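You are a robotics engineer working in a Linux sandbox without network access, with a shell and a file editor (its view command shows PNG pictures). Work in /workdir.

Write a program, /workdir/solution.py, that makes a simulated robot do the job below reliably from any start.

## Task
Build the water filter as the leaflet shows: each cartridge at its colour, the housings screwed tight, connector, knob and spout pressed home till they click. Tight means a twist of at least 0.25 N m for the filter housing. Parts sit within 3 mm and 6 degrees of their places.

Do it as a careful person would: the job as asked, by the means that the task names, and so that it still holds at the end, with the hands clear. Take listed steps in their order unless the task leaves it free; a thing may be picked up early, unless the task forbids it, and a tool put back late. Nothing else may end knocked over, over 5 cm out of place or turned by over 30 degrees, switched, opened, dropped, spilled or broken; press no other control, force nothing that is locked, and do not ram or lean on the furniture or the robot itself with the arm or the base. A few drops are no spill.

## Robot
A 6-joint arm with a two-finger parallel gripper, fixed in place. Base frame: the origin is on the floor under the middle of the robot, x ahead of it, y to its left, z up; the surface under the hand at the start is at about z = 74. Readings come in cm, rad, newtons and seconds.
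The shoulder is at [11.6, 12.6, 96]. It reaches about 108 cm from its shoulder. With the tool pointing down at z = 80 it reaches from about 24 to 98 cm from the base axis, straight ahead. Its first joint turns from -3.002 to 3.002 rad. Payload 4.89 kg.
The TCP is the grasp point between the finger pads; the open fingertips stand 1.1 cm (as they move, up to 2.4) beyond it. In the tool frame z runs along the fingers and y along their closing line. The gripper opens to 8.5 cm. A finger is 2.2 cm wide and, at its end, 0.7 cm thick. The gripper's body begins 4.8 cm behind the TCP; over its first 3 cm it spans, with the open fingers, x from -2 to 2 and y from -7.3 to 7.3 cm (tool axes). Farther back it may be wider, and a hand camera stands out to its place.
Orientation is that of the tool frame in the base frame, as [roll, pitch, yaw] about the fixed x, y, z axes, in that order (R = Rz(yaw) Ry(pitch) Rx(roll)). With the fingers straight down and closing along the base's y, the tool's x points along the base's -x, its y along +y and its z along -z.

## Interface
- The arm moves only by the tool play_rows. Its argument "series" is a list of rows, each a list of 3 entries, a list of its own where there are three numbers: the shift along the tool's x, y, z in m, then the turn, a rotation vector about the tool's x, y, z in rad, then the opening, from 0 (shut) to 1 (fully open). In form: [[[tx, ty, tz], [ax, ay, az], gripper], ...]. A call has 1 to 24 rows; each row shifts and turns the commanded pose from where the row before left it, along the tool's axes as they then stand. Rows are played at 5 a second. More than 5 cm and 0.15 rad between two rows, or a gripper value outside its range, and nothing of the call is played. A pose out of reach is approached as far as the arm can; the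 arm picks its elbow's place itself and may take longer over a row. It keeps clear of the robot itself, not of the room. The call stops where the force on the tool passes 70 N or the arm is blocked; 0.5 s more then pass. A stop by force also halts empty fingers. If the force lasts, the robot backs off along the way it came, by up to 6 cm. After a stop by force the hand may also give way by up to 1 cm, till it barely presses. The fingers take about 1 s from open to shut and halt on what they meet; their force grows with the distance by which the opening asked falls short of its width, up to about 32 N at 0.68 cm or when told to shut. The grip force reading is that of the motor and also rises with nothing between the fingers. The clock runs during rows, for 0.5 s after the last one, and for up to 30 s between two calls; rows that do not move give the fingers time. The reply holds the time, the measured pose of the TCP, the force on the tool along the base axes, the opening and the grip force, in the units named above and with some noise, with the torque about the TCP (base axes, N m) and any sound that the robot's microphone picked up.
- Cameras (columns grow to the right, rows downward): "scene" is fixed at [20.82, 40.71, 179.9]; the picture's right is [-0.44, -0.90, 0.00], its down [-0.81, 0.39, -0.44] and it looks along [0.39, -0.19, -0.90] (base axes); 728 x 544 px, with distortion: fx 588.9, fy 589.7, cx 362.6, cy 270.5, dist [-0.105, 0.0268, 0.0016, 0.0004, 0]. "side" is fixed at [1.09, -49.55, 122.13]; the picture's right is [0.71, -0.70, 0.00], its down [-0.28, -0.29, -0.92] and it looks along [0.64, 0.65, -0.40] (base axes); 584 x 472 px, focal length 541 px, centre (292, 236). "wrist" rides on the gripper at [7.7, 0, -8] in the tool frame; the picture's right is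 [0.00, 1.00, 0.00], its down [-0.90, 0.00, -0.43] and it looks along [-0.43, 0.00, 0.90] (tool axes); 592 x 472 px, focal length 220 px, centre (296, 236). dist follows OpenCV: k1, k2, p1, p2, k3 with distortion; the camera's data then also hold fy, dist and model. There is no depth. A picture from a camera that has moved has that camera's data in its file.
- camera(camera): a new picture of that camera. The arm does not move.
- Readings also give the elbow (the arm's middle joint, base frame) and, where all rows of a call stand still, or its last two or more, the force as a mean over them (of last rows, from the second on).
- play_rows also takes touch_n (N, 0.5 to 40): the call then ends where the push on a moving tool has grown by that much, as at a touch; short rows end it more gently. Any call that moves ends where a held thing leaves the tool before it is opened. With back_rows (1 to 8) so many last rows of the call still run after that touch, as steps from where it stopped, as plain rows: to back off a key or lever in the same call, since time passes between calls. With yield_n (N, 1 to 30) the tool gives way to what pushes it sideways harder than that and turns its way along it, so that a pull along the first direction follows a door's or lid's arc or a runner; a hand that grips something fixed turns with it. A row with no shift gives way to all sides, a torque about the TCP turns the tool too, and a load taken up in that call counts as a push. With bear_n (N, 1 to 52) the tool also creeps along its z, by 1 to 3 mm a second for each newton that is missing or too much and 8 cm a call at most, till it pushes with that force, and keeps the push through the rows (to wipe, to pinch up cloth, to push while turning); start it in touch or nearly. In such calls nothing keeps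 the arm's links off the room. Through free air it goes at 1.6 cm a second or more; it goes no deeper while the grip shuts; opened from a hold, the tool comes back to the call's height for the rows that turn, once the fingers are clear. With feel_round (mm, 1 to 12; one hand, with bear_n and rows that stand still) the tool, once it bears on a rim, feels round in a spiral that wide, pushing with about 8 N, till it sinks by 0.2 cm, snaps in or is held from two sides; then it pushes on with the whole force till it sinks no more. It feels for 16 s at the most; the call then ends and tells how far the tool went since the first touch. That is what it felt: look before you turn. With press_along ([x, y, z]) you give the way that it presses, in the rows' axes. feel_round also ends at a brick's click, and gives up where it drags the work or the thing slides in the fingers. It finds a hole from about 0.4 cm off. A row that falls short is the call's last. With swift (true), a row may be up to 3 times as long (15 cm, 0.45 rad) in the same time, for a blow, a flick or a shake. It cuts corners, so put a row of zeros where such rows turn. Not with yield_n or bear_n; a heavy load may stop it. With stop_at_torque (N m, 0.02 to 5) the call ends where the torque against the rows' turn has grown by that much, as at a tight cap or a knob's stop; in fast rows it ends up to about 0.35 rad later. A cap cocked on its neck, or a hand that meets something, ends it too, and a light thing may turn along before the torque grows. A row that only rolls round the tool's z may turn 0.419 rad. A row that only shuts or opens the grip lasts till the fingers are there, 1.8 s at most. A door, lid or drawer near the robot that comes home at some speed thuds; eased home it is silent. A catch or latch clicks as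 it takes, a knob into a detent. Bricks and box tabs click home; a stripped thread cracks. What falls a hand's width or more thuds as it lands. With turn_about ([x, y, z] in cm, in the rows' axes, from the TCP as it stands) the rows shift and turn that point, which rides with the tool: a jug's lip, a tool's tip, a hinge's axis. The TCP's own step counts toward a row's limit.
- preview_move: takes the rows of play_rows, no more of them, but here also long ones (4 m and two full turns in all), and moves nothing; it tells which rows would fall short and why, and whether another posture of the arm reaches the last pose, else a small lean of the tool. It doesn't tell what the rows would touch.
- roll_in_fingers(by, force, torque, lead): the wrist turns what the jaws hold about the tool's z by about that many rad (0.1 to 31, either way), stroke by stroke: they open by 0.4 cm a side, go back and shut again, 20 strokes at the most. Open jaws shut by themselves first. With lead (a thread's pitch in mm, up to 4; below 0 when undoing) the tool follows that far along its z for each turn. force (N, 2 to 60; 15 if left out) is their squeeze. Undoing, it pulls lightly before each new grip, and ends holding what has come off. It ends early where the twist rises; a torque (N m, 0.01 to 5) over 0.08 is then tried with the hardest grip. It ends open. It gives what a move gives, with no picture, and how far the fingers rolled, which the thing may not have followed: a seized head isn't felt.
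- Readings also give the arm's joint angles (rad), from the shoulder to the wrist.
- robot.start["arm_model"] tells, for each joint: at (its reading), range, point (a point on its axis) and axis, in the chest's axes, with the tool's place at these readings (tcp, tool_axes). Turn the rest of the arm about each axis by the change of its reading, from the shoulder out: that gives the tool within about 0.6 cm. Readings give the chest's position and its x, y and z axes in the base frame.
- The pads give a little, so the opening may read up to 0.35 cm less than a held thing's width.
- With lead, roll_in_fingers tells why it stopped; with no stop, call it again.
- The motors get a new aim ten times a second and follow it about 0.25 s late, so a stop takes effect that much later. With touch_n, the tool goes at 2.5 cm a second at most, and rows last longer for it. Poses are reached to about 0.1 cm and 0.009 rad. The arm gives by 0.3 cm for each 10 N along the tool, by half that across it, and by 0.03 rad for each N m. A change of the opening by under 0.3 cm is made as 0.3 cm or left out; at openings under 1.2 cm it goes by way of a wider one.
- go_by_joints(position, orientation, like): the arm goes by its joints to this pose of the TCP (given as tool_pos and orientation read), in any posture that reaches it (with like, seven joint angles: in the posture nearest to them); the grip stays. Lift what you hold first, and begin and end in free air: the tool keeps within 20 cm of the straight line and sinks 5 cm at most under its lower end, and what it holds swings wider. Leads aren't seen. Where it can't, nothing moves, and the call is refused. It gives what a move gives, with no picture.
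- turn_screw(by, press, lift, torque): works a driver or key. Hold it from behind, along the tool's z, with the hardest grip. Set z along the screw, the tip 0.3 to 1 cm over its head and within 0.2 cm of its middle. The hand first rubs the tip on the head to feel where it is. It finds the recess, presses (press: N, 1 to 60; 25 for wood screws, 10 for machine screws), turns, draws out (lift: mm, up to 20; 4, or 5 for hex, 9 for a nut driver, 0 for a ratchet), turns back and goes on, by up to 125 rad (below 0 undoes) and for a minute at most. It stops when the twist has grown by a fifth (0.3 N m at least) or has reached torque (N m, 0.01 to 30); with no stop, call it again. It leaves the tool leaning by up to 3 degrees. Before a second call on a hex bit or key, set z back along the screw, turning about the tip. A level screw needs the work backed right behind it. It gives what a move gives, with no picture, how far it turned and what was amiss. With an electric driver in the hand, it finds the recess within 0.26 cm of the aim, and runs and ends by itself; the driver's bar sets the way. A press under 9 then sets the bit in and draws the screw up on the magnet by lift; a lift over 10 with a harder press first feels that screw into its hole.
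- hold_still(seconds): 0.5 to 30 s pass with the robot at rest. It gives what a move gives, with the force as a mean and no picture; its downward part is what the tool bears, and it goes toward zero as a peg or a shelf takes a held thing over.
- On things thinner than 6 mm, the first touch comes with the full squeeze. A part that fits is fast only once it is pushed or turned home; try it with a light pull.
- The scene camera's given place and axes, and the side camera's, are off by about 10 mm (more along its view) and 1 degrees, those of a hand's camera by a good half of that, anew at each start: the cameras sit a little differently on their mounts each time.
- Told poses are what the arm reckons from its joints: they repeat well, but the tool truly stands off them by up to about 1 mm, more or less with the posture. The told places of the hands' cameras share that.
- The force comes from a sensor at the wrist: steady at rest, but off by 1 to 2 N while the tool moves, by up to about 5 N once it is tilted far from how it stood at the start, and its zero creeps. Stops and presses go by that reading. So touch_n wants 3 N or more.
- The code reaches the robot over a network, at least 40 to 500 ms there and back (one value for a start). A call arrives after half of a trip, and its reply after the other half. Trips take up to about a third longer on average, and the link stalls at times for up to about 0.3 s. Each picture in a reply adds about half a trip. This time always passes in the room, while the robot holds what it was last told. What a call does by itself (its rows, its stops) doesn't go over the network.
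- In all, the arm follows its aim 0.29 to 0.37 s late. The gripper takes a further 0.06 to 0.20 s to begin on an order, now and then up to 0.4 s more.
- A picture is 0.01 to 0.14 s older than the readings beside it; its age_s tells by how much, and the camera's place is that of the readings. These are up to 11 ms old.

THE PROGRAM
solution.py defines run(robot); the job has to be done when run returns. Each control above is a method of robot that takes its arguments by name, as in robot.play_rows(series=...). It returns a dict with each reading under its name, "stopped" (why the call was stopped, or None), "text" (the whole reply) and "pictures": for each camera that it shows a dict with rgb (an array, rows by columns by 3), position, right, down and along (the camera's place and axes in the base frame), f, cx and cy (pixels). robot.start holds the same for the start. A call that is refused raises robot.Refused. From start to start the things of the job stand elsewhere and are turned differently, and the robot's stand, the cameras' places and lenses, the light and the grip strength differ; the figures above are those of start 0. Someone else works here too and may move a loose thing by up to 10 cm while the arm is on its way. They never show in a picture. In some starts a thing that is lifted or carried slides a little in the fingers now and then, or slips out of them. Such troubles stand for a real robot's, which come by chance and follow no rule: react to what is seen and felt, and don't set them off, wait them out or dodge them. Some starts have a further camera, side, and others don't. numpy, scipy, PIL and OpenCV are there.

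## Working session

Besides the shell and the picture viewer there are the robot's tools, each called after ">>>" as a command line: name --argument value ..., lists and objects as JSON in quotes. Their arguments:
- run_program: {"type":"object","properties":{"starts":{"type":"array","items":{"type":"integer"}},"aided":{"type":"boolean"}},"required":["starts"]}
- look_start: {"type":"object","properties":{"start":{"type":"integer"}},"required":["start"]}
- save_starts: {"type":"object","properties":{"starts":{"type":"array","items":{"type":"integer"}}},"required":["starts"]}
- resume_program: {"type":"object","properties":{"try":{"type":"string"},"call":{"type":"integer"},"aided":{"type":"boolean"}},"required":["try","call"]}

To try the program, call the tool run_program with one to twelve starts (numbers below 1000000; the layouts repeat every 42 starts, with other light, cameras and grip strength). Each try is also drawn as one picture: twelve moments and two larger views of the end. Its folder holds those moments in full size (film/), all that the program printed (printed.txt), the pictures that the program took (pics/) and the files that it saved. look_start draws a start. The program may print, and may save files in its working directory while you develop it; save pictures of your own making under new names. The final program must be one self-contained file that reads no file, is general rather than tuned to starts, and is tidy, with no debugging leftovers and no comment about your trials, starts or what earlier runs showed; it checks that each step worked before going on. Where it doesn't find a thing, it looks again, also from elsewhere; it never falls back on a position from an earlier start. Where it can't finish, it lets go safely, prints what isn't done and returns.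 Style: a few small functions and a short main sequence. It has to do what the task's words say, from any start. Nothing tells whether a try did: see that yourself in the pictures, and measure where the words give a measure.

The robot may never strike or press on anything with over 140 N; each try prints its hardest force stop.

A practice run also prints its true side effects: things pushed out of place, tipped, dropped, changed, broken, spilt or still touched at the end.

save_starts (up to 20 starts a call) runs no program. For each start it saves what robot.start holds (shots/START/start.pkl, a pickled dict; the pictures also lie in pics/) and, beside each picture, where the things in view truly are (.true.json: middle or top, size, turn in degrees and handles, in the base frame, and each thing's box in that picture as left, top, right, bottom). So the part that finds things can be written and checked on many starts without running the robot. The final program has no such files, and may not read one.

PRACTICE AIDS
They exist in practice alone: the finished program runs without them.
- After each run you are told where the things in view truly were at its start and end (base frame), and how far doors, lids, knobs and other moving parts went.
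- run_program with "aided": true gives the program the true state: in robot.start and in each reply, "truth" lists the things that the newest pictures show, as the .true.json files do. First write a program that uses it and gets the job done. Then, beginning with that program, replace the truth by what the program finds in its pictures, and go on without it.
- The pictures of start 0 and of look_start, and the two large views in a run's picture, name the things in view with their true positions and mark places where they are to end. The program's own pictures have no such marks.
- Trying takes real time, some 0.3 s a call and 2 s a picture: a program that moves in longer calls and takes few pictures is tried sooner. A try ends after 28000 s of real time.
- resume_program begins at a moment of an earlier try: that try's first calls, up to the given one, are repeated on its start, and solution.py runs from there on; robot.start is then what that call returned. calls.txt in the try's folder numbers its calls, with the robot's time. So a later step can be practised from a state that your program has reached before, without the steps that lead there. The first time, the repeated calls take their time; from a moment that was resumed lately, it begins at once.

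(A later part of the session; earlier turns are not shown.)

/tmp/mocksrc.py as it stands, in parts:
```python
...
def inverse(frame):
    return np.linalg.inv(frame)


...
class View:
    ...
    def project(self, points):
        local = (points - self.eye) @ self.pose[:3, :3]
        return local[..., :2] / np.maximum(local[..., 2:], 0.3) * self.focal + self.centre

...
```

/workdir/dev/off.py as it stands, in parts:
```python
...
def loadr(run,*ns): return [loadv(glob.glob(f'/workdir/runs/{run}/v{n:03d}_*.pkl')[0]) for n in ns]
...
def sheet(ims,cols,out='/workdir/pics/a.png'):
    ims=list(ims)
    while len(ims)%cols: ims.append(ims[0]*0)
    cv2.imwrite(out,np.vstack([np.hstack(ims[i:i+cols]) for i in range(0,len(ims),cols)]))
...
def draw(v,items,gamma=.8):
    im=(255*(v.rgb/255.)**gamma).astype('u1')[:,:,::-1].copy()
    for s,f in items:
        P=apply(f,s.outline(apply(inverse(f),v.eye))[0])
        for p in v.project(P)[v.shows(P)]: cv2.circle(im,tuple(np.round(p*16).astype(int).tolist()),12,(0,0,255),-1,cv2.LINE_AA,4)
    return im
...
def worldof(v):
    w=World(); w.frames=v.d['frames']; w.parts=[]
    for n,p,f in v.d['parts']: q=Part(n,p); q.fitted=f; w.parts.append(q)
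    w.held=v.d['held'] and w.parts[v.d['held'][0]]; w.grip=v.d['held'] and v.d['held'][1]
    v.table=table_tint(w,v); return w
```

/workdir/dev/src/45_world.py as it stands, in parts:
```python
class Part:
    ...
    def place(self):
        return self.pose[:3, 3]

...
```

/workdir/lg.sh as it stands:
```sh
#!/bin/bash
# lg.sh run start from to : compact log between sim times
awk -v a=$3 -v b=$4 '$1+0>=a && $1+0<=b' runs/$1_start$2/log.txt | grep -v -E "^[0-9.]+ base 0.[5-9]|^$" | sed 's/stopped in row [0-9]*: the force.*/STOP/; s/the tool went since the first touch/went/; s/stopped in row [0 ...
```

>>> run_program --starts '[236,237,238,239,240,241,242,243,244,245,246,247]'

```text
start 236: the program ran to its end; ended at 1040 s after 480 calls; force stops 0; side effects: none; picture: runs/028_start236/film.png
truly, at the start (base frame, cm): filter base middle [59.6, 20.5, 76.6], turned -88.0 degrees; housing seal middle [53.0, 58.5, 75.9], turned -90.0 degrees; sediment cartridge middle [72.1, 51.1, 79.2], turned -23.0 degrees; end cap middle [49.9, 68.2, 74.6], turned 57.0 degrees; housing seal middle [53.0, 51.5, 75.9], turned -90.0 degrees; carbon cartridge middle [65.0, 43.1, 79.2], turned 96.0 degrees; end cap middle [61.0, 51.5, 75.6], turned -90.0 degrees; housing seal middle [53.0, 44.5, 75.9], turned -90.0 degrees; mineral cartridge middle [73.2, 64.8, 78.2], turned -154.0 degrees; end cap middle [83.8, 45.3, 74.6], turned 98.0 degrees; spout collar middle [43.1, -0.2, 74.6], turned -26.0 degrees; filter housing middle [69.0, -6.7, 79.9], turned -90.0 degrees; filter housing middle [69.0, -14.5, 79.9], turned -90.0 degrees; filter housing middle [77.4, -16.6, 76.7], turned -63.0 degrees; hose connector middle [44.7, -8.0, 74.9], turned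 19.0 degrees; filter spout middle [56.3, -22.5, 82.9], turned -90.0 degrees
truly, at the end (base frame, cm): filter base middle [59.5, 20.5, 76.6], turned -88.0 degrees; housing seal middle [59.7, 14.8, 77.0], turned -134.0 degrees; sediment cartridge middle [59.2, 31.7, 81.0], turned -37.0 degrees; end cap middle [59.5, 23.2, 85.0], turned 15.0 degrees; housing seal middle [59.5, 23.2, 77.0], turned -111.0 degrees; carbon cartridge middle [59.5, 23.2, 81.0], turned 83.0 degrees; end cap middle [59.1, 31.7, 85.0], turned -118.0 degrees; housing seal middle [59.1, 31.7, 77.0], turned -107.0 degrees; mineral cartridge middle [59.7, 14.7, 81.0], turned 178.0 degrees; end cap middle [59.7, 14.7, 85.0], turned 145.0 degrees; spout collar middle [61.5, 8.6, 77.4], turned 66.0 degrees; filter housing middle [59.1, 31.7, 82.1], turned -51.0 degrees; filter housing middle [59.4, 23.2, 82.1], turned -67.0 degrees; filter housing middle [59.7, 14.7, 82.1], turned 149.0 degrees; hose connector middle [59.0, 37.1, 78.8], turned 159.0 degrees; filter spout middle [58.7, 8.5, 84.8], turned -88.0 degrees
The filter is built.
end 1039 cpu 129

start 237: the program ran to its end; ended at 1036 s after 500 calls; force stops 0; side effects: none; picture: runs/028_start237/film.png
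truly, at the start (base frame, cm): filter base middle [61.1, -16.7, 76.6], turned -84.0 degrees; housing seal middle [58.0, 23.5, 75.9], turned -90.0 degrees; sediment cartridge middle [82.2, 18.5, 78.2], turned -159.0 degrees; end cap middle [89.9, 10.6, 74.6], turned -135.0 degrees; housing seal middle [58.0, 16.5, 75.9], turned -90.0 degrees; carbon cartridge middle [74.0, 9.5, 79.2], turned -90.0 degrees; end cap middle [66.0, 16.5, 75.6], turned -90.0 degrees; housing seal middle [58.0, 9.5, 75.9], turned -90.0 degrees; mineral cartridge middle [72.3, 31.8, 78.2], turned -11.0 degrees; end cap middle [67.4, 7.7, 75.6], turned 64.0 degrees; spout collar middle [87.0, -41.6, 74.6], turned 83.0 degrees; filter housing middle [71.7, -39.2, 77.7], turned 90.0 degrees; filter housing middle [74.0, -49.5, 79.9], turned -90.0 degrees; filter housing middle [74.0, -57.3, 79.9], turned -90.0 degrees; hose connector middle [50.4, -41.6, 74.9], turned 126.0 degrees; filter spout middle [61.3, -57.5, 82.9], turned -90.0 degrees
truly, at the end (base frame, cm): filter base middle [61.0, -16.7, 76.6], turned -84.0 degrees; housing seal middle [61.7, -22.5, 77.0], turned -149.0 degrees; sediment cartridge middle [59.9, -5.6, 81.0], turned 177.0 degrees; end cap middle [61.6, -22.5, 85.0], turned -128.0 degrees; housing seal middle [60.7, -14.1, 77.0], turned -130.0 degrees; carbon cartridge middle [60.7, -14.1, 81.0], turned -114.0 degrees; end cap middle [60.7, -14.1, 85.0], turned -129.0 degrees; housing seal middle [59.8, -5.7, 77.0], turned -113.0 degrees; mineral cartridge middle [61.6, -22.5, 81.0], turned -66.0 degrees; end cap middle [59.9, -5.6, 85.0], turned 41.0 degrees; spout collar middle [63.9, -28.6, 77.4], turned 118.0 degrees; filter housing middle [61.6, -22.5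, 82.1], turned -60.0 degrees; filter housing middle [59.9, -5.6, 82.1], turned -78.0 degrees; filter housing middle [60.8, -14.1, 82.1], turned 44.0 degrees; hose connector middle [59.3, -0.2, 78.8], turned 35.0 degrees; filter spout middle [61.2, -28.8, 84.8], turned -84.0 degrees
905  the collar is no longer there
The filter is built.
end 1036 cpu 153

start 238: the program ran to its end; ended at 1111 s after 519 calls; force stops 0; side effects: none; picture: runs/028_start238/film.png
truly, at the start (base frame, cm): filter base middle [40.8, 55.2, 76.6], turned -40.0 degrees; housing seal middle [8.4, 77.4, 75.9], turned -39.0 degrees; sediment cartridge middle [34.5, 89.0, 78.2], turned 144.0 degrees; end cap middle [9.3, 86.4, 75.2], turned 144.0 degrees; housing seal middle [13.8, 73.0, 75.9], turned -39.0 degrees; carbon cartridge middle [29.3, 80.9, 79.2], turned -39.0 degrees; end cap middle [18.8, 79.1, 75.6], turned -39.0 degrees; housing seal middle [19.2, 68.5, 75.9], turned -39.0 degrees; mineral cartridge middle [29.3, 94.7, 78.2], turned -158.0 degrees; end cap middle [22.3, 56.6, 74.6], turned -51.0 degrees; spout collar middle [46.5, 31.2, 74.6], turned -21.0 degrees; filter housing middle [73.0, 48.2, 76.7], turned 133.0 degrees; filter housing middle [73.2, 38.5, 79.9], turned -45.0 degrees; filter housing middle [78.7, 33.0, 79.9], turned -45.0 degrees; hose connector middle [53.9, 35.2, 75.9], turned -108.0 degrees; filter spout middle [69.9, 23.9, 82.9], turned -45.0 degrees
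truly, at the end (base frame, cm): filter base middle [40.8, 55.0, 76.6], turned -40.0 degrees; housing seal middle [45.2, 51.4, 77.0], turned -81.0 degrees; sediment cartridge middle [32.4, 62.3, 81.0], turned 134.0 degrees; end cap middle [45.4, 51.3, 85.0], turned 78.0 degrees; housing seal middle [38.8, 56.8, 77.0], turned -63.0 degrees; carbon cartridge middle [38.8, 56.8, 81.0], turned -50.0 degrees; end cap middle [38.9, 56.8, 85.0], turned -65.0 degrees; housing seal middle [32.3, 62.2, 77.0], turned -51.0 degrees; mineral cartridge middle [45.3, 51.3, 81.0], turned 161.0 degrees; end cap middle [32.4, 62.3, 85.0], turned -46.0 degrees; spout collar middle [51.0, 48.4, 77.4], turned 89.0 degrees; filter housing middle [45.3, 51.3, 82.1], turned 174.0 degrees; filter housing middle [32.3, 62.3, 82.1], turned -2.0 degrees; filter housing middle [38.8, 56.8, 82.1], turned -2.0 degrees; hose connector middle [28.2, 65.8, 78.8], turned 47.0 degrees; filter spout middle [49.2, 46.4, 84.8], turned -41.0 degrees
The filter is built.
end 1110 cpu 149

start 239: the program ran to its end; ended at 1152 s after 595 calls; force stops 0; side effects: none; picture: runs/028_start239/film.png
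truly, at the start (base frame, cm): filter base middle [65.4, 19.6, 76.6], turned -82.0 degrees; housing seal middle [58.0, 58.5, 75.9], turned -90.0 degrees; sediment cartridge middle [85.2, 53.2, 75.8], turned -7.0 degrees; end cap middle [63.3, 67.7, 74.6], turned 17.0 degrees; housing seal middle [58.0, 51.5, 75.9], turned -90.0 degrees; carbon cartridge middle [76.8, 46.2, 79.2], turned -36.0 degrees; end cap middle [66.0, 51.5, 75.6], turned -90.0 degrees; housing seal middle [58.0, 44.5, 75.9], turned -90.0 degrees; mineral cartridge middle [82.3, 59.6, 78.2], turned 16.0 degrees; end cap middle [49.5, 21.6, 74.6], turned -51.0 degrees; spout collar middle [87.2, -21.3, 74.6], turned 13.0 degrees; filter housing middle [83.7, -9.6, 76.7], turned 162.0 degrees; filter housing middle [74.0, -14.5, 79.9], turned -90.0 degrees; filter housing middle [74.0, -22.3, 79.9], turned -90.0 degrees; hose connector middle [55.8, -10.5, 75.9], turned -114.0 degrees; filter spout middle [61.3, -22.5, 82.9], turned -90.0 degrees
truly, at the end (base frame, cm): filter base middle [65.3, 19.6, 76.6], turned -82.0 degrees; housing seal middle [66.0, 13.9, 77.0], turned -124.0 degrees; sediment cartridge middle [63.8, 30.7, 81.0], turned 174.0 degrees; end cap middle [66.2, 13.8, 85.0], turned -20.0 degrees; housing seal middle [64.9, 22.3, 77.0], turned -127.0 degrees; carbon cartridge middle [65.0, 22.3, 81.0], turned -58.0 degrees; end cap middle [65.0, 22.2, 85.0], turned -112.0 degrees; housing seal middle [63.8, 30.7, 77.0], turned -112.0 degrees; mineral cartridge middle [66.2, 13.9, 81.0], turned -6.0 degrees; end cap middle [63.8, 30.7, 85.0], turned -43.0 degrees; spout collar middle [68.5, 8.0, 77.4], turned 126.0 degrees; filter housing middle [66.1, 13.8, 82.1], turned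 -93.0 degrees; filter housing middle [63.8, 30.7, 82.1], turned -43.0 degrees; filter housing middle [64.9, 22.3, 82.1], turned -44.0 degrees; hose connector middle [63.0, 36.0, 78.8], turned -113.0 degrees; filter spout middle [65.8, 7.5, 84.8], turned -82.0 degrees
730  the housing is no longer there
The filter is built.
end 1151 cpu 151

start 240: the program ran to its end; ended at 1152 s after 604 calls; force stops 0; side effects: none; picture: runs/028_start240/film.png
truly, at the start (base frame, cm): filter base middle [62.2, 14.4, 76.6], turned -99.0 degrees; housing seal middle [58.0, 53.5, 75.9], turned -90.0 degrees; sediment cartridge middle [72.7, 42.6, 79.2], turned -29.0 degrees; end cap middle [38.7, 35.6, 74.6], turned -35.0 degrees; housing seal middle [58.0, 46.5, 75.9], turned -90.0 degrees; carbon cartridge middle [84.9, 40.7, 75.8], turned -92.0 degrees; end cap middle [66.0, 46.5, 75.6], turned -90.0 degrees; housing seal middle [58.0, 39.5, 75.9], turned -90.0 degrees; mineral cartridge middle [82.9, 52.3, 75.8], turned 90.0 degrees; end cap middle [46.7, 62.7, 74.6], turned -146.0 degrees; spout collar middle [49.6, -12.0, 74.6], turned -48.0 degrees; filter housing middle [74.0, -11.7, 79.9], turned -90.0 degrees; filter housing middle [74.0, -19.5, 79.9], turned -90.0 degrees; filter housing middle [83.2, -26.1, 76.8], turned 64.0 degrees; hose connector middle [54.1, -5.0, 74.9], turned 58.0 degrees; filter spout middle [61.3, -27.5, 82.9], turned -90.0 degrees
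truly, at the end (base frame, cm): filter base middle [62.2, 14.5, 76.6], turned -99.0 degrees; housing seal middle [61.2, 8.8, 77.0], turned -127.0 degrees; sediment cartridge middle [64.1, 25.5, 81.0], turned -54.0 degrees; end cap middle [64.0, 25.5, 85.0], turned -61.0 degrees; housing seal middle [62.6, 17.2, 77.0], turned -130.0 degrees; carbon cartridge middle [62.7, 17.1, 81.0], turned 145.0 degrees; end cap middle [61.3, 8.8, 85.0], turned -128.0 degrees; housing seal middle [64.1, 25.5, 77.0], turned -115.0 degrees; mineral cartridge middle [61.3, 8.8, 81.0], turned 49.0 degrees; end cap middle [62.7, 17.2, 85.0], turned 163.0 degrees; spout collar middle [49.6, -12.0, 74.6], turned -48.0 degrees; filter housing middle [64.0, 25.5, 82.1], turned -60.0 degrees; filter housing middle [62.6, 17.1, 82.1], turned -61.0 degrees; filter housing middle [61.3, 8.8, 82.1], turned 114.0 degrees; hose connector middle [54.1, -5.0, 74.9], turned 58.0 degrees; filter spout middle [61.3, -27.5, 82.9], turned -90.0 degrees
217  the carbon cartridge is no longer there
984  the connector has something in the way of the fingers
1003  the connector has something in the way of the fingers
1021  the connector has something in the way of the fingers
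1039  the connector has something in the way of the fingers
1058  the connector has something in the way of the fingers
1077  the connector has something in the way of the fingers
1095  the connector has something in the way of the fingers
1112  the connector has something in the way of the fingers
1130  the connector has something in the way of the fingers
1149  the connector has something in the way of the fingers
Stopped because the connector has something in the way of the fingers.
Not done: connector, collar, spout.
end 1152 cpu 184

start 241: the program ran to its end; ended at 1069 s after 476 calls; force stops 0; side effects: none; picture: runs/028_start241/film.png
truly, at the start (base frame, cm): filter base middle [59.3, 13.8, 76.6], turned -97.0 degrees; housing seal middle [53.0, 53.5, 75.9], turned -90.0 degrees; sediment cartridge middle [71.8, 45.8, 79.2], turned -86.0 degrees; end cap middle [67.9, 52.3, 75.6], turned -126.0 degrees; housing seal middle [53.0, 46.5, 75.9], turned -90.0 degrees; carbon cartridge middle [69.0, 39.5, 79.2], turned -90.0 degrees; end cap middle [61.0, 46.5, 75.6], turned -90.0 degrees; housing seal middle [53.0, 39.5, 75.9], turned -90.0 degrees; mineral cartridge middle [73.7, 62.1, 78.2], turned -13.0 degrees; end cap middle [82.7, 47.3, 74.6], turned -164.0 degrees; spout collar middle [80.1, -19.2, 74.6], turned -50.0 degrees; filter housing middle [69.0, -11.7, 79.9], turned -90.0 degrees; filter housing middle [69.0, -19.5, 79.9], turned -90.0 degrees; filter housing middle [69.0, -27.3, 79.9], turned -90.0 degrees; hose connector middle [43.5, -7.6, 74.9], turned -39.0 degrees; filter spout middle [56.3, -27.5, 82.9], turned -90.0 degrees
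truly, at the end (base frame, cm): filter base middle [59.2, 13.7, 76.6], turned -97.0 degrees; housing seal middle [58.5, 8.0, 77.0], turned -124.0 degrees; sediment cartridge middle [60.6, 24.9, 81.0], turned -108.0 degrees; end cap middle [59.6, 16.4, 85.0], turned -162.0 degrees; housing seal middle [59.6, 16.4, 77.0], turned -111.0 degrees; carbon cartridge middle [59.6, 16.4, 81.0], turned -96.0 degrees; end cap middle [60.6, 24.9, 85.0], turned -127.0 degrees; housing seal middle [60.6, 24.8, 77.0], turned -111.0 degrees; mineral cartridge middle [58.6, 7.9, 81.0], turned -51.0 degrees; end cap middle [58.6, 8.0, 85.0], turned -125.0 degrees; spout collar middle [59.5, 1.7, 77.4], turned 48.0 degrees; filter housing middle [60.5, 24.9, 82.1], turned -59.0 degrees; filter housing middle [59.6, 16.4, 82.1], turned -58.0 degrees; filter housing middle [58.6, 8.0, 82.1], turned -58.0 degrees; hose connector middle [61.2, 30.2, 78.8], turned 159.0 degrees; filter spout middle [56.7, 2.0, 84.8], turned -97.0 degrees
The filter is built.
end 1068 cpu 136

start 242: the program ran to its end; ended at 1119 s after 592 calls; force stops 0; side effects: none; picture: runs/028_start242/film.png
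truly, at the start (base frame, cm): filter base middle [69.2, 18.0, 76.6], turned -88.0 degrees; housing seal middle [63.0, 58.5, 75.9], turned -90.0 degrees; sediment cartridge middle [81.5, 48.9, 79.2], turned 176.0 degrees; end cap middle [54.4, 60.2, 74.6], turned 15.0 degrees; housing seal middle [63.0, 51.5, 75.9], turned -90.0 degrees; carbon cartridge middle [87.8, 45.7, 78.2], turned 109.0 degrees; end cap middle [71.0, 51.5, 75.6], turned -90.0 degrees; housing seal middle [63.0, 44.5, 75.9], turned -90.0 degrees; mineral cartridge middle [86.5, 59.1, 78.2], turned 177.0 degrees; end cap middle [57.9, 16.9, 74.6], turned 37.0 degrees; spout collar middle [51.5, -22.0, 74.6], turned -118.0 degrees; filter housing middle [79.0, -6.7, 79.9], turned -90.0 degrees; filter housing middle [77.2, -15.2, 77.7], turned -25.0 degrees; filter housing middle [79.0, -22.3, 79.9], turned -90.0 degrees; hose connector middle [53.6, -8.7, 74.9], turned 65.0 degrees; filter spout middle [66.3, -22.5, 82.9], turned -90.0 degrees
truly, at the end (base frame, cm): filter base middle [69.2, 18.0, 76.6], turned -88.0 degrees; housing seal middle [69.3, 12.3, 77.0], turned -113.0 degrees; sediment cartridge middle [68.9, 29.2, 81.0], turned 163.0 degrees; end cap middle [69.1, 20.7, 85.0], turned -13.0 degrees; housing seal middle [69.1, 20.8, 77.0], turned -133.0 degrees; carbon cartridge middle [69.1, 20.7, 81.0], turned 152.0 degrees; end cap middle [69.4, 12.2, 85.0], turned -104.0 degrees; housing seal middle [68.9, 29.2, 77.0], turned -101.0 degrees; mineral cartridge middle [69.4, 12.2, 81.0], turned 150.0 degrees; end cap middle [68.9, 29.2, 85.0], turned 69.0 degrees; spout collar middle [71.2, 6.1, 77.4], turned -13.0 degrees; filter housing middle [69.1, 20.7, 82.1], turned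 136.0 degrees; filter housing middle [69.4, 12.2, 82.1], turned 123.0 degrees; filter housing middle [68.9, 29.2, 82.1], turned -35.0 degrees; hose connector middle [68.7, 34.6, 78.8], turned -71.0 degrees; filter spout middle [68.4, 6.0, 84.8], turned -88.0 degrees
475  a move was cut short (stopped in row 10: the held thing left the tool;
945  the connector is no longer there
The filter is built.
end 1118 cpu 155

start 243: the program ran to its end; ended at 1113 s after 588 calls; force stops 0; side effects: none; picture: runs/028_start243/film.png
truly, at the start (base frame, cm): filter base middle [57.7, 8.3, 76.6], turned -90.0 degrees; housing seal middle [53.0, 48.5, 75.9], turned -90.0 degrees; sediment cartridge middle [78.9, 45.5, 78.2], turned 126.0 degrees; end cap middle [71.2, 46.1, 75.6], turned 63.0 degrees; housing seal middle [53.0, 41.5, 75.9], turned -90.0 degrees; carbon cartridge middle [67.9, 35.7, 79.2], turned -67.0 degrees; end cap middle [61.0, 41.5, 75.6], turned -90.0 degrees; housing seal middle [53.0, 34.5, 75.9], turned -90.0 degrees; mineral cartridge middle [76.7, 54.2, 78.2], turned 71.0 degrees; end cap middle [42.4, 34.3, 74.6], turned 52.0 degrees; spout collar middle [38.5, -12.7, 74.6], turned 163.0 degrees; filter housing middle [67.2, -14.5, 77.7], turned 90.0 degrees; filter housing middle [78.1, -30.3, 76.7], turned 80.0 degrees; filter housing middle [69.0, -32.3, 79.9], turned -90.0 degrees; hose connector middle [55.0, -13.4, 75.9], turned 42.0 degrees; filter spout middle [56.3, -32.5, 82.9], turned -90.0 degrees
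truly, at the end (base frame, cm): filter base middle [57.7, 8.3, 76.6], turned -90.0 degrees; housing seal middle [57.6, 2.4, 77.0], turned -133.0 degrees; sediment cartridge middle [57.7, 19.4, 81.0], turned 94.0 degrees; end cap middle [57.7, 2.4, 85.0], turned 33.0 degrees; housing seal middle [57.6, 10.9, 77.0], turned -121.0 degrees; carbon cartridge middle [57.7, 11.0, 81.0], turned -82.0 degrees; end cap middle [57.7, 11.0, 85.0], turned -120.0 degrees; housing seal middle [57.7, 19.5, 77.0], turned -107.0 degrees; mineral cartridge middle [57.7, 2.4, 81.0], turned 102.0 degrees; end cap middle [57.7, 19.5, 85.0], turned 38.0 degrees; spout collar middle [59.3, -3.7, 77.4], turned 14.0 degrees; filter housing middle [57.6, 11.0, 82.1], turned 8.0 degrees; filter housing middle [57.7, 2.5, 82.1], turned 110.0 degrees; filter housing middle [57.6, 19.5, 82.1], turned -36.0 degrees; hose connector middle [57.6, 24.9, 78.8], turned -117.0 degrees; filter spout middle [56.5, -3.7, 84.8], turned -90.0 degrees
101  the seal does not sit right
219  the seal does not sit right
The filter is built.
end 1113 cpu 150

start 244: the program ran to its end; ended at 1238 s after 615 calls; force stops 0; side effects: none; picture: runs/028_start244/film.png
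truly, at the start (base frame, cm): filter base middle [59.2, 9.4, 76.6], turned -93.0 degrees; housing seal middle [53.0, 48.5, 75.9], turned -90.0 degrees; sediment cartridge middle [71.9, 42.8, 79.2], turned -24.0 degrees; end cap middle [72.0, 61.4, 74.6], turned 97.0 degrees; housing seal middle [53.0, 41.5, 75.9], turned -90.0 degrees; carbon cartridge middle [66.5, 25.2, 75.9], turned -1.0 degrees; end cap middle [61.0, 41.5, 75.6], turned -90.0 degrees; housing seal middle [53.0, 34.5, 75.9], turned -90.0 degrees; mineral cartridge middle [76.9, 53.2, 78.2], turned 177.0 degrees; end cap middle [62.4, 53.2, 75.2], turned 38.0 degrees; spout collar middle [46.3, 1.8, 74.6], turned -50.0 degrees; filter housing middle [66.7, -19.6, 77.7], turned 61.0 degrees; filter housing middle [76.9, -24.7, 77.3], turned 0.0 degrees; filter housing middle [65.7, -30.5, 77.7], turned -167.0 degrees; hose connector middle [51.8, -18.3, 75.9], turned -137.0 degrees; filter spout middle [56.3, -32.5, 82.9], turned -90.0 degrees
truly, at the end (base frame, cm): filter base middle [59.2, 9.4, 76.6], turned -93.0 degrees; housing seal middle [58.9, 3.7, 77.0], turned -136.0 degrees; sediment cartridge middle [59.7, 20.6, 81.0], turned -42.0 degrees; end cap middle [59.0, 3.6, 85.0], turned 124.0 degrees; housing seal middle [59.3, 12.0, 77.0], turned -122.0 degrees; carbon cartridge middle [59.3, 12.1, 81.0], turned -45.0 degrees; end cap middle [59.7, 20.6, 85.0], turned -108.0 degrees; housing seal middle [59.7, 20.5, 77.0], turned -95.0 degrees; mineral cartridge middle [58.9, 3.6, 81.0], turned 130.0 degrees; end cap middle [59.3, 12.1, 85.0], turned -14.0 degrees; spout collar middle [60.3, -2.6, 77.4], turned 52.0 degrees; filter housing middle [59.7, 20.6, 82.1], turned 149.0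 degrees; filter housing middle [58.9, 3.6, 82.1], turned 94.0 degrees; filter housing middle [59.3, 12.1, 82.1], turned 85.0 degrees; hose connector middle [59.9, 26.0, 78.8], turned 98.0 degrees; filter spout middle [57.5, -2.5, 84.8], turned -93.0 degrees
255  the carbon cartridge has something in the way of the fingers
The filter is built.
end 1238 cpu 178

start 245: the program ran to its end; ended at 1571 s after 797 calls; force stops 0; side effects: none; picture: runs/028_start245/film.png
truly, at the start (base frame, cm): filter base middle [66.4, -5.2, 76.6], turned -101.0 degrees; housing seal middle [58.0, 33.5, 75.9], turned -90.0 degrees; sediment cartridge middle [80.1, 26.5, 78.2], turned 7.0 degrees; end cap middle [47.5, 23.0, 74.6], turned 76.0 degrees; housing seal middle [58.0, 26.5, 75.9], turned -90.0 degrees; carbon cartridge middle [80.0, 19.7, 78.2], turned -10.0 degrees; end cap middle [66.0, 26.5, 75.6], turned -90.0 degrees; housing seal middle [58.0, 19.5, 75.9], turned -90.0 degrees; mineral cartridge middle [67.5, 44.7, 75.8], turned -2.0 degrees; end cap middle [90.0, 27.0, 74.6], turned 140.0 degrees; spout collar middle [72.7, -47.9, 75.6], turned -122.0 degrees; filter housing middle [83.1, -34.7, 76.7], turned -162.0 degrees; filter housing middle [71.9, -36.5, 77.7], turned -151.0 degrees; filter housing middle [82.4, -45.8, 76.7], turned 83.0 degrees; hose connector middle [57.0, -23.6, 74.9], turned -70.0 degrees; filter spout middle [61.3, -47.5, 82.9], turned -90.0 degrees
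truly, at the end (base frame, cm): filter base middle [66.3, -5.2, 76.6], turned -101.0 degrees; housing seal middle [65.3, -10.9, 77.0], turned -129.0 degrees; sediment cartridge middle [68.4, 5.7, 81.0], turned -7.0 degrees; end cap middle [68.4, 5.8, 85.0], turned 50.0 degrees; housing seal middle [66.8, -2.6, 77.0], turned -119.0 degrees; carbon cartridge middle [66.8, -2.6, 81.0], turned -101.0 degrees; end cap middle [66.8, -2.6, 85.0], turned -116.0 degrees; housing seal middle [68.4, 5.7, 77.0], turned -101.0 degrees; mineral cartridge middle [65.2, -10.9, 81.0], turned -41.0 degrees; end cap middle [65.2, -10.9, 85.0], turned 115.0 degrees; spout collar middle [65.7, -17.3, 77.4], turned 4.0 degrees; filter housing middle [66.8, -2.6, 82.1], turned -23.0 degrees; filter housing middle [68.4, 5.8, 82.1], turned 104.0 degrees; filter housing middle [65.2, -10.9, 82.1], turned 125.0 degrees; hose connector middle [69.5, 11.1, 78.8], turned 36.0 degrees; filter spout middle [62.9, -16.8, 84.8], turned -101.0 degrees
512  a move was cut short (stopped in row 11: the held thing left the tool;
549  a move was cut short (stopped in row 9: the held thing left the tool; 
1454  the spout did not go home
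The filter is built.
end 1570 cpu 164

start 246: the program ran to its end; ended at 1251 s after 583 calls; force stops 0; side effects: none; picture: runs/028_start246/film.png
truly, at the start (base frame, cm): filter base middle [42.7, 47.6, 76.6], turned -49.0 degrees; housing seal middle [11.3, 74.5, 75.9], turned -47.0 degrees; sediment cartridge middle [27.7, 80.4, 79.2], turned -47.0 degrees; end cap middle [26.1, 87.8, 75.6], turned -90.0 degrees; housing seal middle [16.1, 69.4, 75.9], turned -47.0 degrees; carbon cartridge middle [32.8, 77.2, 79.2], turned -13.0 degrees; end cap middle [21.9, 74.9, 75.6], turned -47.0 degrees; housing seal middle [20.9, 64.3, 75.9], turned -47.0 degrees; mineral cartridge middle [9.9, 85.0, 78.2], turned 177.0 degrees; end cap middle [21.2, 50.6, 74.6], turned -154.0 degrees; spout collar middle [41.7, 32.0, 74.6], turned -136.0 degrees; filter housing middle [67.7, 37.0, 79.9], turned -45.0 degrees; filter housing middle [80.8, 37.4, 76.7], turned -127.0 degrees; filter housing middle [75.8, 28.9, 77.7], turned -28.0 degrees; hose connector middle [59.6, 24.0, 75.9], turned -86.0 degrees; filter spout middle [69.9, 16.8, 82.9], turned -45.0 degrees
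truly, at the end (base frame, cm): filter base middle [42.7, 47.6, 76.6], turned -49.0 degrees; housing seal middle [46.6, 43.2, 77.0], turned -91.0 degrees; sediment cartridge middle [35.3, 56.0, 81.0], turned -95.0 degrees; end cap middle [46.6, 43.2, 85.0], turned -132.0 degrees; housing seal middle [40.9, 49.6, 77.0], turned -81.0 degrees; carbon cartridge middle [40.9, 49.6, 81.0], turned -31.0 degrees; end cap middle [40.9, 49.6, 85.0], turned -80.0 degrees; housing seal middle [35.2, 55.9, 77.0], turned -66.0 degrees; mineral cartridge middle [46.6, 43.2, 81.0], turned 128.0 degrees; end cap middle [35.3, 56.0, 85.0], turned -173.0 degrees; spout collar middle [51.8, 39.6, 77.4], turned -22.0 degrees; filter housing middle [35.3, 56.0, 82.1], turned -12.0 degrees; filter housing middle [46.5, 43.2, 82.1], turned 28.0 degrees; filter housing middle [40.9, 49.6, 82.1], turned 154.0 degrees; hose connector middle [31.7, 60.0, 78.8], turned -92.0 degrees; filter spout middle [49.7, 37.8, 84.8], turned -49.0 degrees
480  a move was cut short (stopped in row 5: the held thing left the tool; 
1114  a move was cut short (stopped in row 11: the held thing left the tool;
The filter is built.
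end 1250 cpu 167

start 247: the program ran to its end; ended at 991 s after 527 calls; force stops 0; side effects: none; picture: runs/028_start247/film.png
truly, at the start (base frame, cm): filter base middle [68.1, 10.2, 76.6], turned -85.0 degrees; housing seal middle [63.0, 48.5, 75.9], turned -90.0 degrees; sediment cartridge middle [79.0, 41.5, 79.2], turned -90.0 degrees; end cap middle [89.3, 43.7, 74.6], turned 68.0 degrees; housing seal middle [63.0, 41.5, 75.9], turned -90.0 degrees; carbon cartridge middle [77.7, 32.5, 79.2], turned -179.0 degrees; end cap middle [71.0, 41.5, 75.6], turned -90.0 degrees; housing seal middle [63.0, 34.5, 75.9], turned -90.0 degrees; mineral cartridge middle [84.7, 55.9, 78.2], turned -113.0 degrees; end cap middle [75.8, 57.4, 74.6], turned -62.0 degrees; spout collar middle [48.2, -31.1, 74.6], turned 14.0 degrees; filter housing middle [77.0, -17.2, 77.7], turned -11.0 degrees; filter housing middle [79.0, -24.5, 79.9], turned -90.0 degrees; filter housing middle [87.1, -28.7, 77.2], turned 6.0 degrees; hose connector middle [55.5, -18.9, 74.9], turned -20.0 degrees; filter spout middle [66.3, -32.5, 82.9], turned -90.0 degrees
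truly, at the end (base frame, cm): filter base middle [68.1, 10.2, 76.6], turned -85.0 degrees; housing seal middle [68.5, 4.5, 77.0], turned -131.0 degrees; sediment cartridge middle [67.2, 21.4, 81.0], turned -100.0 degrees; end cap middle [68.6, 4.4, 85.0], turned 43.0 degrees; housing seal middle [67.8, 12.8, 77.0], turned -131.0 degrees; carbon cartridge middle [67.9, 12.9, 81.0], turned 171.0 degrees; end cap middle [67.2, 21.4, 85.0], turned -115.0 degrees; housing seal middle [67.2, 21.3, 77.0], turned -101.0 degrees; mineral cartridge middle [68.6, 4.4, 81.0], turned -154.0 degrees; end cap middle [67.9, 12.9, 85.0], turned -12.0 degrees; spout collar middle [70.7, -1.6, 77.4], turned 139.0 degrees; filter housing middle [67.8, 12.9, 82.1], turned 141.0 degrees; filter housing middle [67.1, 21.3, 82.1], turned -62.0 degrees; filter housing middle [68.5, 4.4, 82.1], turned 108.0 degrees; hose connector middle [66.7, 26.7, 78.8], turned 177.0 degrees; filter spout middle [67.9, -1.9, 84.8], turned -85.0 degrees
The filter is built.
end 991 cpu 136
```

```bash
cd /workdir; ./lg.sh 028 240 935 1045 220; ls runs/028_start240/*.pkl | tail -45 | head -20
```

```text
946.60 picked w 2.67 f 28.00 [-0.03 0.00 0.00]
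951.30 #121 inhand 0.69 0.72 [-0.01 -0.00 -0.03] deg 0.49 
953.70 #122 inhand 0.77 0.79 [-0.01 -0.00 0.02] deg 0.10 
    958.30 insert touch=4 at [16.00 -1.79 6.17] F [-0.80 -0.70 0.50] Tz 0.02 w 2.67
    959.70 insert touch=4 at [16.02 -1.82 5.77] F [-0.90 -1.40 1.00] Tz 0.00 w 2.67
    966.10 insert bear_=25 feel_=3 at [16.05 -1.84 5.59] F [0.50 -0.20 0.40] Tz 0.05 w 2.64 went: [-0.03, -0.03, -0.15] heard: snap SANK
966.10 inserted short -0.18 [0.00 -0.04]
969.10 DONE knob  
974.80 #125 inspect connector True 0.82 [20.57 -4.97 0.97] moved [-0.02 -0.00 -0.00] 
974.80 grasp 3 s cost 37.04 slant 110.00 lean 23.48 gap 0.80 seats False roll 0.01
    984.10 pick touch=4 at [21.43 -4.11 3.99] F [-3.00 -0.20 -0.50] Tz -0.10 w 2.55 STOP
984.10 SETBACK pick the connector has something in the way of the fingers
984.10 recover
993.10 #128 inspect connector True 0.84 [20.58 -4.97 0.93] moved [0.00 -0.02 -0.03] 
993.10 grasp 3 s cost 36.74 slant 90.00 lean 16.43 gap 0.80 seats False roll 0.02
    1003.40 pick touch=4 at [21.32 -4.89 4.00] F [-1.70 0.30 0.80] Tz -0.05 w 2.55 STOP
1003.40 SETBACK pick the connector has something in the way of the fingers
1003.40 recover
1011.90 #131 inspect connector True 0.85 [20.57 -4.96 0.91] moved [0.01 0.01 -0.03] 
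1011.90 grasp 3 s cost 36.67 slant 90.00 lean 13.37 gap 0.80 seats False roll 0.05
    1021.20 pick touch=4 at [21.25 -4.91 4.13] F [-1.80 -0.50 1.30] Tz -0.03 w 2.55 STOP
1021.20 SETBACK pick the connector has something in the way of the fingers
1021.20 recover
1029.70 #134 inspect connector True 0.85 [20.59 -4.98 0.99] moved [-0.02 -0.02 0.08] 
1029.70 grasp 3 s cost 36.37 slant 90.00 lean 12.97 gap 0.80 seats False roll 0.05
    1039.10 pick touch=4 at [21.22 -4.85 4.15] F [-1.90 -0.40 1.30] Tz -0.02 w 2.55 STOP
1039.10 SETBACK pick the connector has something in the way of the fingers
1039.10 recover
runs/028_start240/v109_inspect.pkl
runs/028_start240/v110_pick.pkl
runs/028_start240/v111_set_down.pkl
runs/028_start240/v112_inspect.pkl
runs/028_start240/v113_inspect.pkl
runs/028_start240/v114_pick.pkl
runs/028_start240/v115_line_up.pkl
runs/028_start240/v116_line_up.pkl
runs/028_start240/v117_fit_part.pkl
runs/028_start240/v118_inspect.pkl
runs/028_start240/v119_inspect.pkl
runs/028_start240/v120_pick.pkl
runs/028_start240/v121_line_up.pkl
runs/028_start240/v122_line_up.pkl
runs/028_start240/v123_fit_part.pkl
runs/028_start240/v124_inspect.pkl
runs/028_start240/v125_inspect.pkl
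runs/028_start240/v126_pick.pkl
runs/028_start240/v127_inspect.pkl
runs/028_start240/v128_inspect.pkl
```

```bash
cd /workdir; ./lg.sh 028 245 1290 1571 170 | grep -v "touch=4 " | head -70
```

```text
1342.60 NOT TAPPED IN short 2.07 [0.57 0.09 -2.07]
1342.60 NOT INSERTED short 2.07
1346.40 #148 inhand 0.62 0.59 [0.15 0.01 -0.07] deg 0.77 
1351.70 #149 inhand 0.62 0.61 [-0.04 0.04 0.01] deg 0.22 
1452.50 NOT TAPPED IN short 2.06 [0.54 0.06 -2.06]
1452.50 NOT INSERTED short 2.06
1454.10 SETBACK fit_part the spout did not go home
1454.10 recover
1458.10 #150 inhand 0.69 0.66 [0.08 0.01 -0.05] deg 0.44 
1463.60 #151 inhand 0.66 0.65 [-0.02 0.01 0.02] deg 0.05 
1558.70 tapped in short 1.29 [-0.58 0.02 -1.29]
    1564.50 insert_spout touch=19 at [11.98 1.15 16.01] F [7.80 -2.00 -1.50] Tz 0.00 w 1.15 heard: snap STOP
1564.50 inserted short -0.15
1568.60 DONE spout  
1568.60 withdraw
```

```bash
cd /workdir; ./lg.sh 028 245 1090 1345 170 | head -70; cd dev; python3 - <<'E'
from off import *
V=loadr('028_start240',124,125,126)
w=worldof(V[2]); c=[q for q in w.parts if q.name=='connector'][0]
print(inverse(w.frames['base'])@c.pose); print(inverse(w.frames['base'])@V[2].tool); print(inverse(w.frames['base'])@w.frames['spout board'])
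ims=[]
for v in V:
    im=draw(v,[(c.shape,c.pose)]); p=v.project(c.place[None])[0].astype(int); x0=int(np.clip(p[0]-130,0,592-260)); y0=int(np.clip(p[1]-130,0,472-260))
    ims.append(cv2.resize(im[y0:y0+260,x0:x0+260],None,fx=2,fy=2,interpolation=cv2.INTER_CUBIC))
sheet(ims,3)
E
sed -n 1,135p src/45_world.py
```

```text
    1090.50 insert touch=4 at [12.06 1.55 6.43] F [0.20 0.20 0.70] Tz 0.01 w 3.29
    1092.30 insert touch=4 at [12.09 1.61 5.21] F [0.00 -0.10 1.20] Tz 0.01 w 3.29 STOP
1092.30 inserted short 0.21 [0.02 -0.04]
1095.60 #140 SITS collar 0.68 [-0.00 0.07 -0.07] deg 1.25 
1095.60 DONE collar  
1102.80 #142 inspect spout True 0.59 [41.86 6.28 1.04] moved [0.09 -0.07 0.01] 
1102.80 grasp 3 s cost 2.78 slant -28.00 lean 31.99 gap 1.50 seats True roll -0.96
1125.60 picked w 1.15 f 37.40 [-0.08 0.00 -0.01]
1132.10 #144 inhand 0.36 0.59 [0.06 -0.00 0.16] deg 0.72 
1137.10 #145 inhand 0.66 0.63 [-0.04 0.01 -0.02] deg 0.27 
    1144.90 tap_in touch=4 at [11.95 1.37 18.22] F [0.90 -0.20 0.50] Tz 0.03 w 1.15 STOP
    1148.70 tap_in touch=4 at [12.03 1.23 18.20] F [0.80 0.50 0.70] Tz 0.00 w 1.15 STOP
    1152.50 tap_in touch=4 at [11.90 1.57 18.21] F [0.90 0.00 0.70] Tz 0.01 w 1.15 STOP
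    1156.40 tap_in touch=4 at [12.14 1.33 18.23] F [1.30 -0.10 0.90] Tz 0.00 w 1.15 STOP
    1160.30 tap_in touch=4 at [11.87 1.32 18.23] F [1.30 -0.30 -0.50] Tz 0.03 w 1.15 STOP
    1164.10 tap_in touch=4 at [12.10 1.50 18.23] F [1.10 0.10 0.20] Tz 0.00 w 1.15 STOP
    1167.80 tap_in touch=4 at [11.82 1.43 18.23] F [1.10 -0.40 0.20] Tz 0.04 w 1.15 STOP
    1171.60 tap_in touch=4 at [12.00 1.06 18.19] F [1.40 -0.10 0.30] Tz 0.01 w 1.15 STOP
    1175.20 tap_in touch=4 at [11.91 1.75 18.24] F [1.40 0.30 1.00] Tz -0.01 w 1.15 STOP
    1178.90 tap_in touch=4 at [12.12 1.13 18.24] F [1.50 0.30 -0.30] Tz -0.02 w 1.15 STOP
    1182.70 tap_in touch=4 at [11.91 1.18 18.22] F [0.40 0.30 0.90] Tz 0.02 w 1.15 STOP
    1186.60 tap_in touch=4 at [12.04 1.70 18.23] F [1.10 -0.10 -0.20] Tz 0.02 w 1.15 STOP
    1190.10 tap_in touch=4 at [11.86 1.69 18.23] F [1.70 0.10 -0.70] Tz 0.01 w 1.15 STOP
    1193.90 tap_in touch=4 at [12.22 1.31 18.22] F [1.10 0.00 0.70] Tz 0.02 w 1.15 STOP
    1197.60 tap_in touch=4 at [11.72 1.47 18.22] F [1.40 -0.20 0.40] Tz 0.02 w 1.15 STOP
    1201.60 tap_in touch=4 at [12.05 0.96 18.01] F [0.70 1.10 -0.40] Tz -0.03 w 1.15 STOP
    1205.00 tap_in touch=4 at [11.85 0.99 18.20] F [1.80 -0.20 0.60] Tz 0.01 w 1.15 STOP
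    1208.70 tap_in touch=4 at [12.17 1.83 18.25] F [1.10 0.20 0.50] Tz 0.02 w 1.15 STOP
    1212.60 tap_in touch=4 at [11.84 1.74 18.23] F [1.30 0.00 0.30] Tz 0.01 w 1.15 STOP
    1216.50 tap_in touch=4 at [12.19 1.26 18.23] F [1.40 0.20 0.30] Tz 0.01 w 1.15 STOP
    1220.10 tap_in touch=4 at [11.67 1.25 18.24] F [0.80 -0.30 0.40] Tz 0.04 w 1.15 STOP
    1223.80 tap_in touch=4 at [12.26 1.53 18.24] F [1.00 -0.20 0.80] Tz 0.04 w 1.15 STOP
    1227.50 tap_in touch=4 at [11.72 1.63 18.23] F [0.50 0.40 -0.20] Tz 0.00 w 1.15 STOP
    1231.80 tap_in touch=4 at [11.98 0.85 18.02] F [1.60 -0.10 -0.80] Tz 0.02 w 1.15 STOP
    1235.20 tap_in touch=4 at [11.93 1.84 18.23] F [1.50 0.50 0.40] Tz -0.03 w 1.15 STOP
1235.20 NOT TAPPED IN short 2.08 [0.46 -0.03 -2.08]
1235.20 NOT INSERTED short 2.08
1238.90 #146 inhand 0.65 0.58 [0.19 -0.01 -0.07] deg 0.85 
1244.00 #147 inhand 0.65 0.63 [-0.01 0.02 -0.01] deg 0.09 
    1252.40 tap_in touch=4 at [11.97 1.41 18.24] F [1.30 -0.60 0.90] Tz 0.06 w 1.15 STOP
    1256.30 tap_in touch=4 at [12.01 1.21 18.19] F [1.20 -0.60 0.60] Tz 0.06 w 1.15 STOP
    1259.90 tap_in touch=4 at [11.92 1.60 18.23] F [1.30 -0.30 0.90] Tz 0.02 w 1.15 STOP
    1263.60 tap_in touch=4 at [12.13 1.30 18.21] F [1.40 -0.50 0.30] Tz 0.07 w 1.15 STOP
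    1267.50 tap_in touch=4 at [11.86 1.29 18.21] F [1.20 -0.20 0.30] Tz 0.03 w 1.15 STOP
    1271.40 tap_in touch=4 at [12.09 1.45 18.23] F [1.90 0.20 0.90] Tz 0.00 w 1.15 STOP
    1275.20 tap_in touch=4 at [11.85 1.52 18.22] F [0.90 -0.70 0.10] Tz 0.07 w 1.15 STOP
    1279.20 tap_in touch=4 at [11.98 1.12 18.21] F [2.00 0.10 0.20] Tz -0.01 w 1.15 STOP
    1282.70 tap_in touch=4 at [11.96 1.69 18.22] F [0.80 0.60 1.00] Tz -0.01 w 1.15 STOP
    1286.60 tap_in touch=4 at [12.13 1.20 18.22] F [1.00 -0.10 0.60] Tz 0.02 w 1.15 STOP
    1290.40 tap_in touch=4 at [11.85 1.14 18.20] F [1.20 0.00 0.30] Tz 0.02 w 1.15 STOP
    1294.10 tap_in touch=4 at [12.12 1.60 18.23] F [1.10 0.50 0.40] Tz -0.02 w 1.15 STOP
    1297.80 tap_in touch=4 at [11.81 1.66 18.24] F [1.20 -0.70 -0.50] Tz 0.06 w 1.15 STOP
    1301.60 tap_in touch=4 at [12.20 1.35 18.22] F [1.00 -0.10 0.40] Tz 0.03 w 1.15 STOP
    1305.50 tap_in touch=4 at [11.73 1.41 18.23] F [1.70 0.20 0.30] Tz -0.02 w 1.15 STOP
    1309.20 tap_in touch=4 at [12.07 0.98 18.09] F [0.70 0.60 -0.80] Tz -0.02 w 1.15 STOP
    1313.00 tap_in touch=4 at [11.87 1.03 18.20] F [1.20 -0.20 0.10] Tz 0.03 w 1.15 STOP
    1316.80 tap_in touch=4 at [12.07 1.83 18.23] F [1.00 0.00 -0.10] Tz 0.00 w 1.15 STOP
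    1320.60 tap_in touch=4 at [11.89 1.79 18.24] F [0.80 -0.90 0.70] Tz 0.07 w 1.15 STOP
    1324.20 tap_in touch=4 at [12.22 1.28 18.24] F [1.30 -0.20 -0.20] Tz 0.02 w 1.15 STOP
    1327.70 tap_in touch=4 at [11.69 1.18 18.21] F [2.10 -0.20 0.10] Tz 0.00 w 1.15 STOP
    1331.40 tap_in touch=4 at [12.24 1.53 18.23] F [1.60 0.10 0.40] Tz 0.01 w 1.15 STOP
    1335.30 tap_in touch=4 at [11.69 1.62 18.24] F [1.60 -0.30 0.10] Tz 0.02 w 1.15 STOP
    1339.20 tap_in touch=4 at [12.00 0.93 18.04] F [0.40 0.60 -0.50] Tz 0.00 w 1.15 STOP
    1342.60 tap_in touch=4 at [11.95 1.88 18.23] F [0.80 0.10 0.40] Tz 0.01 w 1.15 STOP
1342.60 NOT TAPPED IN short 2.07 [0.57 0.09 -2.07]
1342.60 NOT INSERTED short 2.07
[[ 0.831  0.391 -0.396 20.565]
 [-0.369 -0.144 -0.918 -4.974]
 [-0.416  0.909  0.025  0.967]
 [ 0.     0.     0.     1.   ]]
[[-0.317 -0.904 -0.286 21.332]
 [-0.878  0.394 -0.271 -4.063]
 [ 0.358  0.165 -0.919  9.134]
 [ 0.     0.     0.     1.   ]]
[[ 0.987 -0.16  -0.003 32.926]
 [ 0.16   0.987  0.     9.169]
 [ 0.003 -0.001  1.     0.059]
 [ 0.     0.     0.     1.   ]]


class Part:
    """A part with its pose, how well the pictures bore that out, the step in which it was fitted, how often it has
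    been in the way of that, and how far it has been screwed."""

    def __init__(self, name, frame, score=0.0):
        self.name, self.shape, self.pose, self.score = name, KINDS[name].shape, frame, score
        self.fitted, self.snags, self.turned = None, 0, 0.0

    @property
    def place(self):
        return self.pose[:3, 3]

    @property
    def axis(self):
        return self.pose[:3, 2]


class World:
    """Where the furnishings and the parts are believed to be, and where the fingers have reached for a part in vain."""

    def __init__(self):
        self.frames, self.parts, self.misses = {}, [], []

    def missing(self, name):
        return KINDS[name].count - sum(part.name == name for part in self.parts)

    def solids(self, but=None):
        fixed = [(shape, frame @ place) for name, frame in self.frames.items() for shape, place in FURNISHINGS[name][1]]
        return fixed + [(SPOUT_BOX if part.shape is SPOUT else part.shape, part.pose) for part in self.parts if part is not but]

    def room(self, points, but=None, most=1.5):
        """The distance from each point to the nearest thing other than the table."""
        low, high = points.reshape(-1, 3).min(0), points.reshape(-1, 3).max(0)
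        room = np.full(points.shape[:-1], float(most))
        for shape, frame in self.solids(but):
            back = inverse(frame)
            if shape.distance(apply(back, (low + high) / 2)) < np.linalg.norm(high - low) / 2 + most:
                room = np.minimum(room, shape.distance(apply(back, points)))
        return room

    def clearance(self, points, but=None, most=1.5):
        return np.minimum(self.room(points, but, most), points[..., 2] - self.frames["base"][2, 3])

    def vacant(self, part):
        """Whether no known part stands where a newly seen one would. The spout's foot may stand inside the collar."""
        return part.shape is SPOUT or all(np.linalg.norm(part.place - other.place) > 1.2 for other in self.parts)

    def off_leaflet(self, points):
        """How near some points come to the leaflet."""
        if "leaflet" not in self.frames:
            return np.inf
        block, frame = FURNISHINGS["leaflet"][1][0]
        return block.distance(apply(inverse(self.frames["leaflet"] @ frame), points)).min(initial=np.inf)

    def covers(self, place, but=None, within=9):
        """The round things around a place."""
        return [(shape, frame) for shape, frame in self.solids(but)
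                if isinstance(shape, Lathe) and level_distance(frame[:3, 3], place) < within]

    def ground(self, points):
        """The height over the table of what a part would lie on at these places."""
        height = np.zeros(points.shape[:-1])
        for name in [name for name in ("seal board", "spout board", "base") if name in self.frames]:
            block = FURNISHINGS[name][1][0][0]
            inside = (np.abs(apply(inverse(self.frames[name]), points)[..., :2]) < block.half[:2]).all(-1)
            height[inside] = 2 * block.half[2]
            if name == "seal board":
                height[inside & (np.abs(apply(inverse(self.frames[name]), points)[..., 1] + 8) < 3.2)] += RAIL
        return height


def seat_of(world, step):
    """Where the hand lets go of a step's part. A seal falls the last bit, and a housing is screwed down from there."""
    return world.frames["base"] @ pose(step.home + step.early * Z)


def tints(view, pixels):
    logs = np.log(sample(view.image, pixels) ** 2 + 0.02)
    return np.stack([logs[..., 0] - logs[..., 1], logs[..., 2] - logs[..., 1], logs.mean(-1)], -1)


def table_tint(world, view):
    """The tint that the bare table has in a picture."""
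    points = Plan(pose([*view.eye[:2], TABLE]), (-36, -36), (36, 36), 1.5).points.reshape(-1, 3)
    height = world.ground(points)
    points = points + np.outer(height, Z)
    bare = view.shows(points) & (world.room(points + 2 * Z) > 0.9) & (np.hypot(*(points - view.eye)[:, :2].T) < 1.2 * (view.eye[2] - TABLE))
    found = tints(view, view.project(points[bare])) - np.outer(height[bare], BOARD_TINT)
    warmth = found[:, 0] - found[:, 1]
    return np.median(found[warmth >= np.percentile(warmth, 30)], axis=0) if len(found) > 10 else np.array([0.25, -0.25, -1.0])


def likeness(name, tint):
    """How likely a tint beside the table's belongs to a kind of part rather than to wood."""
    kind, warmth, cast = KINDS[name], tint[..., 0] - tint[..., 1], tint[..., 0] + tint[..., 1]
    own = np.exp(-0.5 * (((tint - kind.tint) / kind.spread) ** 2).sum(-1))
    wood = np.exp(-0.5 * ((np.maximum(np.abs(warmth + 0.06) - 0.06, 0) / 0.05) ** 2 + (cast / 0.1) ** 2))
    return own / (own + wood + 0.05)


def postures(shape):
    """The ways in which a part may rest at the origin, in groups: on an end, on its side, leaning on an edge."""
    slim = shape.top - shape.bottom > 2 * shape.radius
    groups = [[pose(-shape.bottom * Z)], [along(shape.radius * Z, heading(angle)) for angle in np.arange(16) * np.pi / 16]]
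    lift = 0.42 * shape.radius - 0.9 * shape.bottom
    return groups if slim else groups + [[pose(lift * Z, turn(0.43 * heading(angle))) for angle in np.arange(8) * np.pi / 4]]


LEVELS = np.array([0.3, 0.9, 1.4, 2.0, 2.8, 4.0, 6.0, 8.0])


def colour_evidence(world, views, plan, names):
    """For each kind, how much the places at each level over the ground look like it from all sides."""
    ground = plan.points + world.ground(plan.points)[..., None] * Z
    evidence = np.zeros((len(names), len(LEVELS), *plan.shape), np.float32)
    for index, level in enumerate(LEVELS):
        points, total, count = ground + level * Z, evidence[:, index], np.full(plan.shape, 0.1)
        for view in views:
            distance = np.linalg.norm(points - view.eye, axis=2)
            seen = view.shows(points) & (distance < 2 * (view.eye[2] - TABLE))
            weight = (25 / np.maximum(distance[seen], 20)) ** 2
            tint = tints(view, view.project(points[seen])) - view.table
            count[seen] += weight
            for layer, name in zip(total, names):
                layer[seen] += weight * likeness(name, tint)
        total /= count
    return dict(zip(names, evidence))


def template_merit(shape, rest, evidence, cell):
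    """For each place: the evidence inside the upper half of a part that rests there, less that around it."""
    steps = np.arange(-16, 17) * cell
    levels = np.flatnonzero(LEVELS > 0.7 * rest[2, 3])
```

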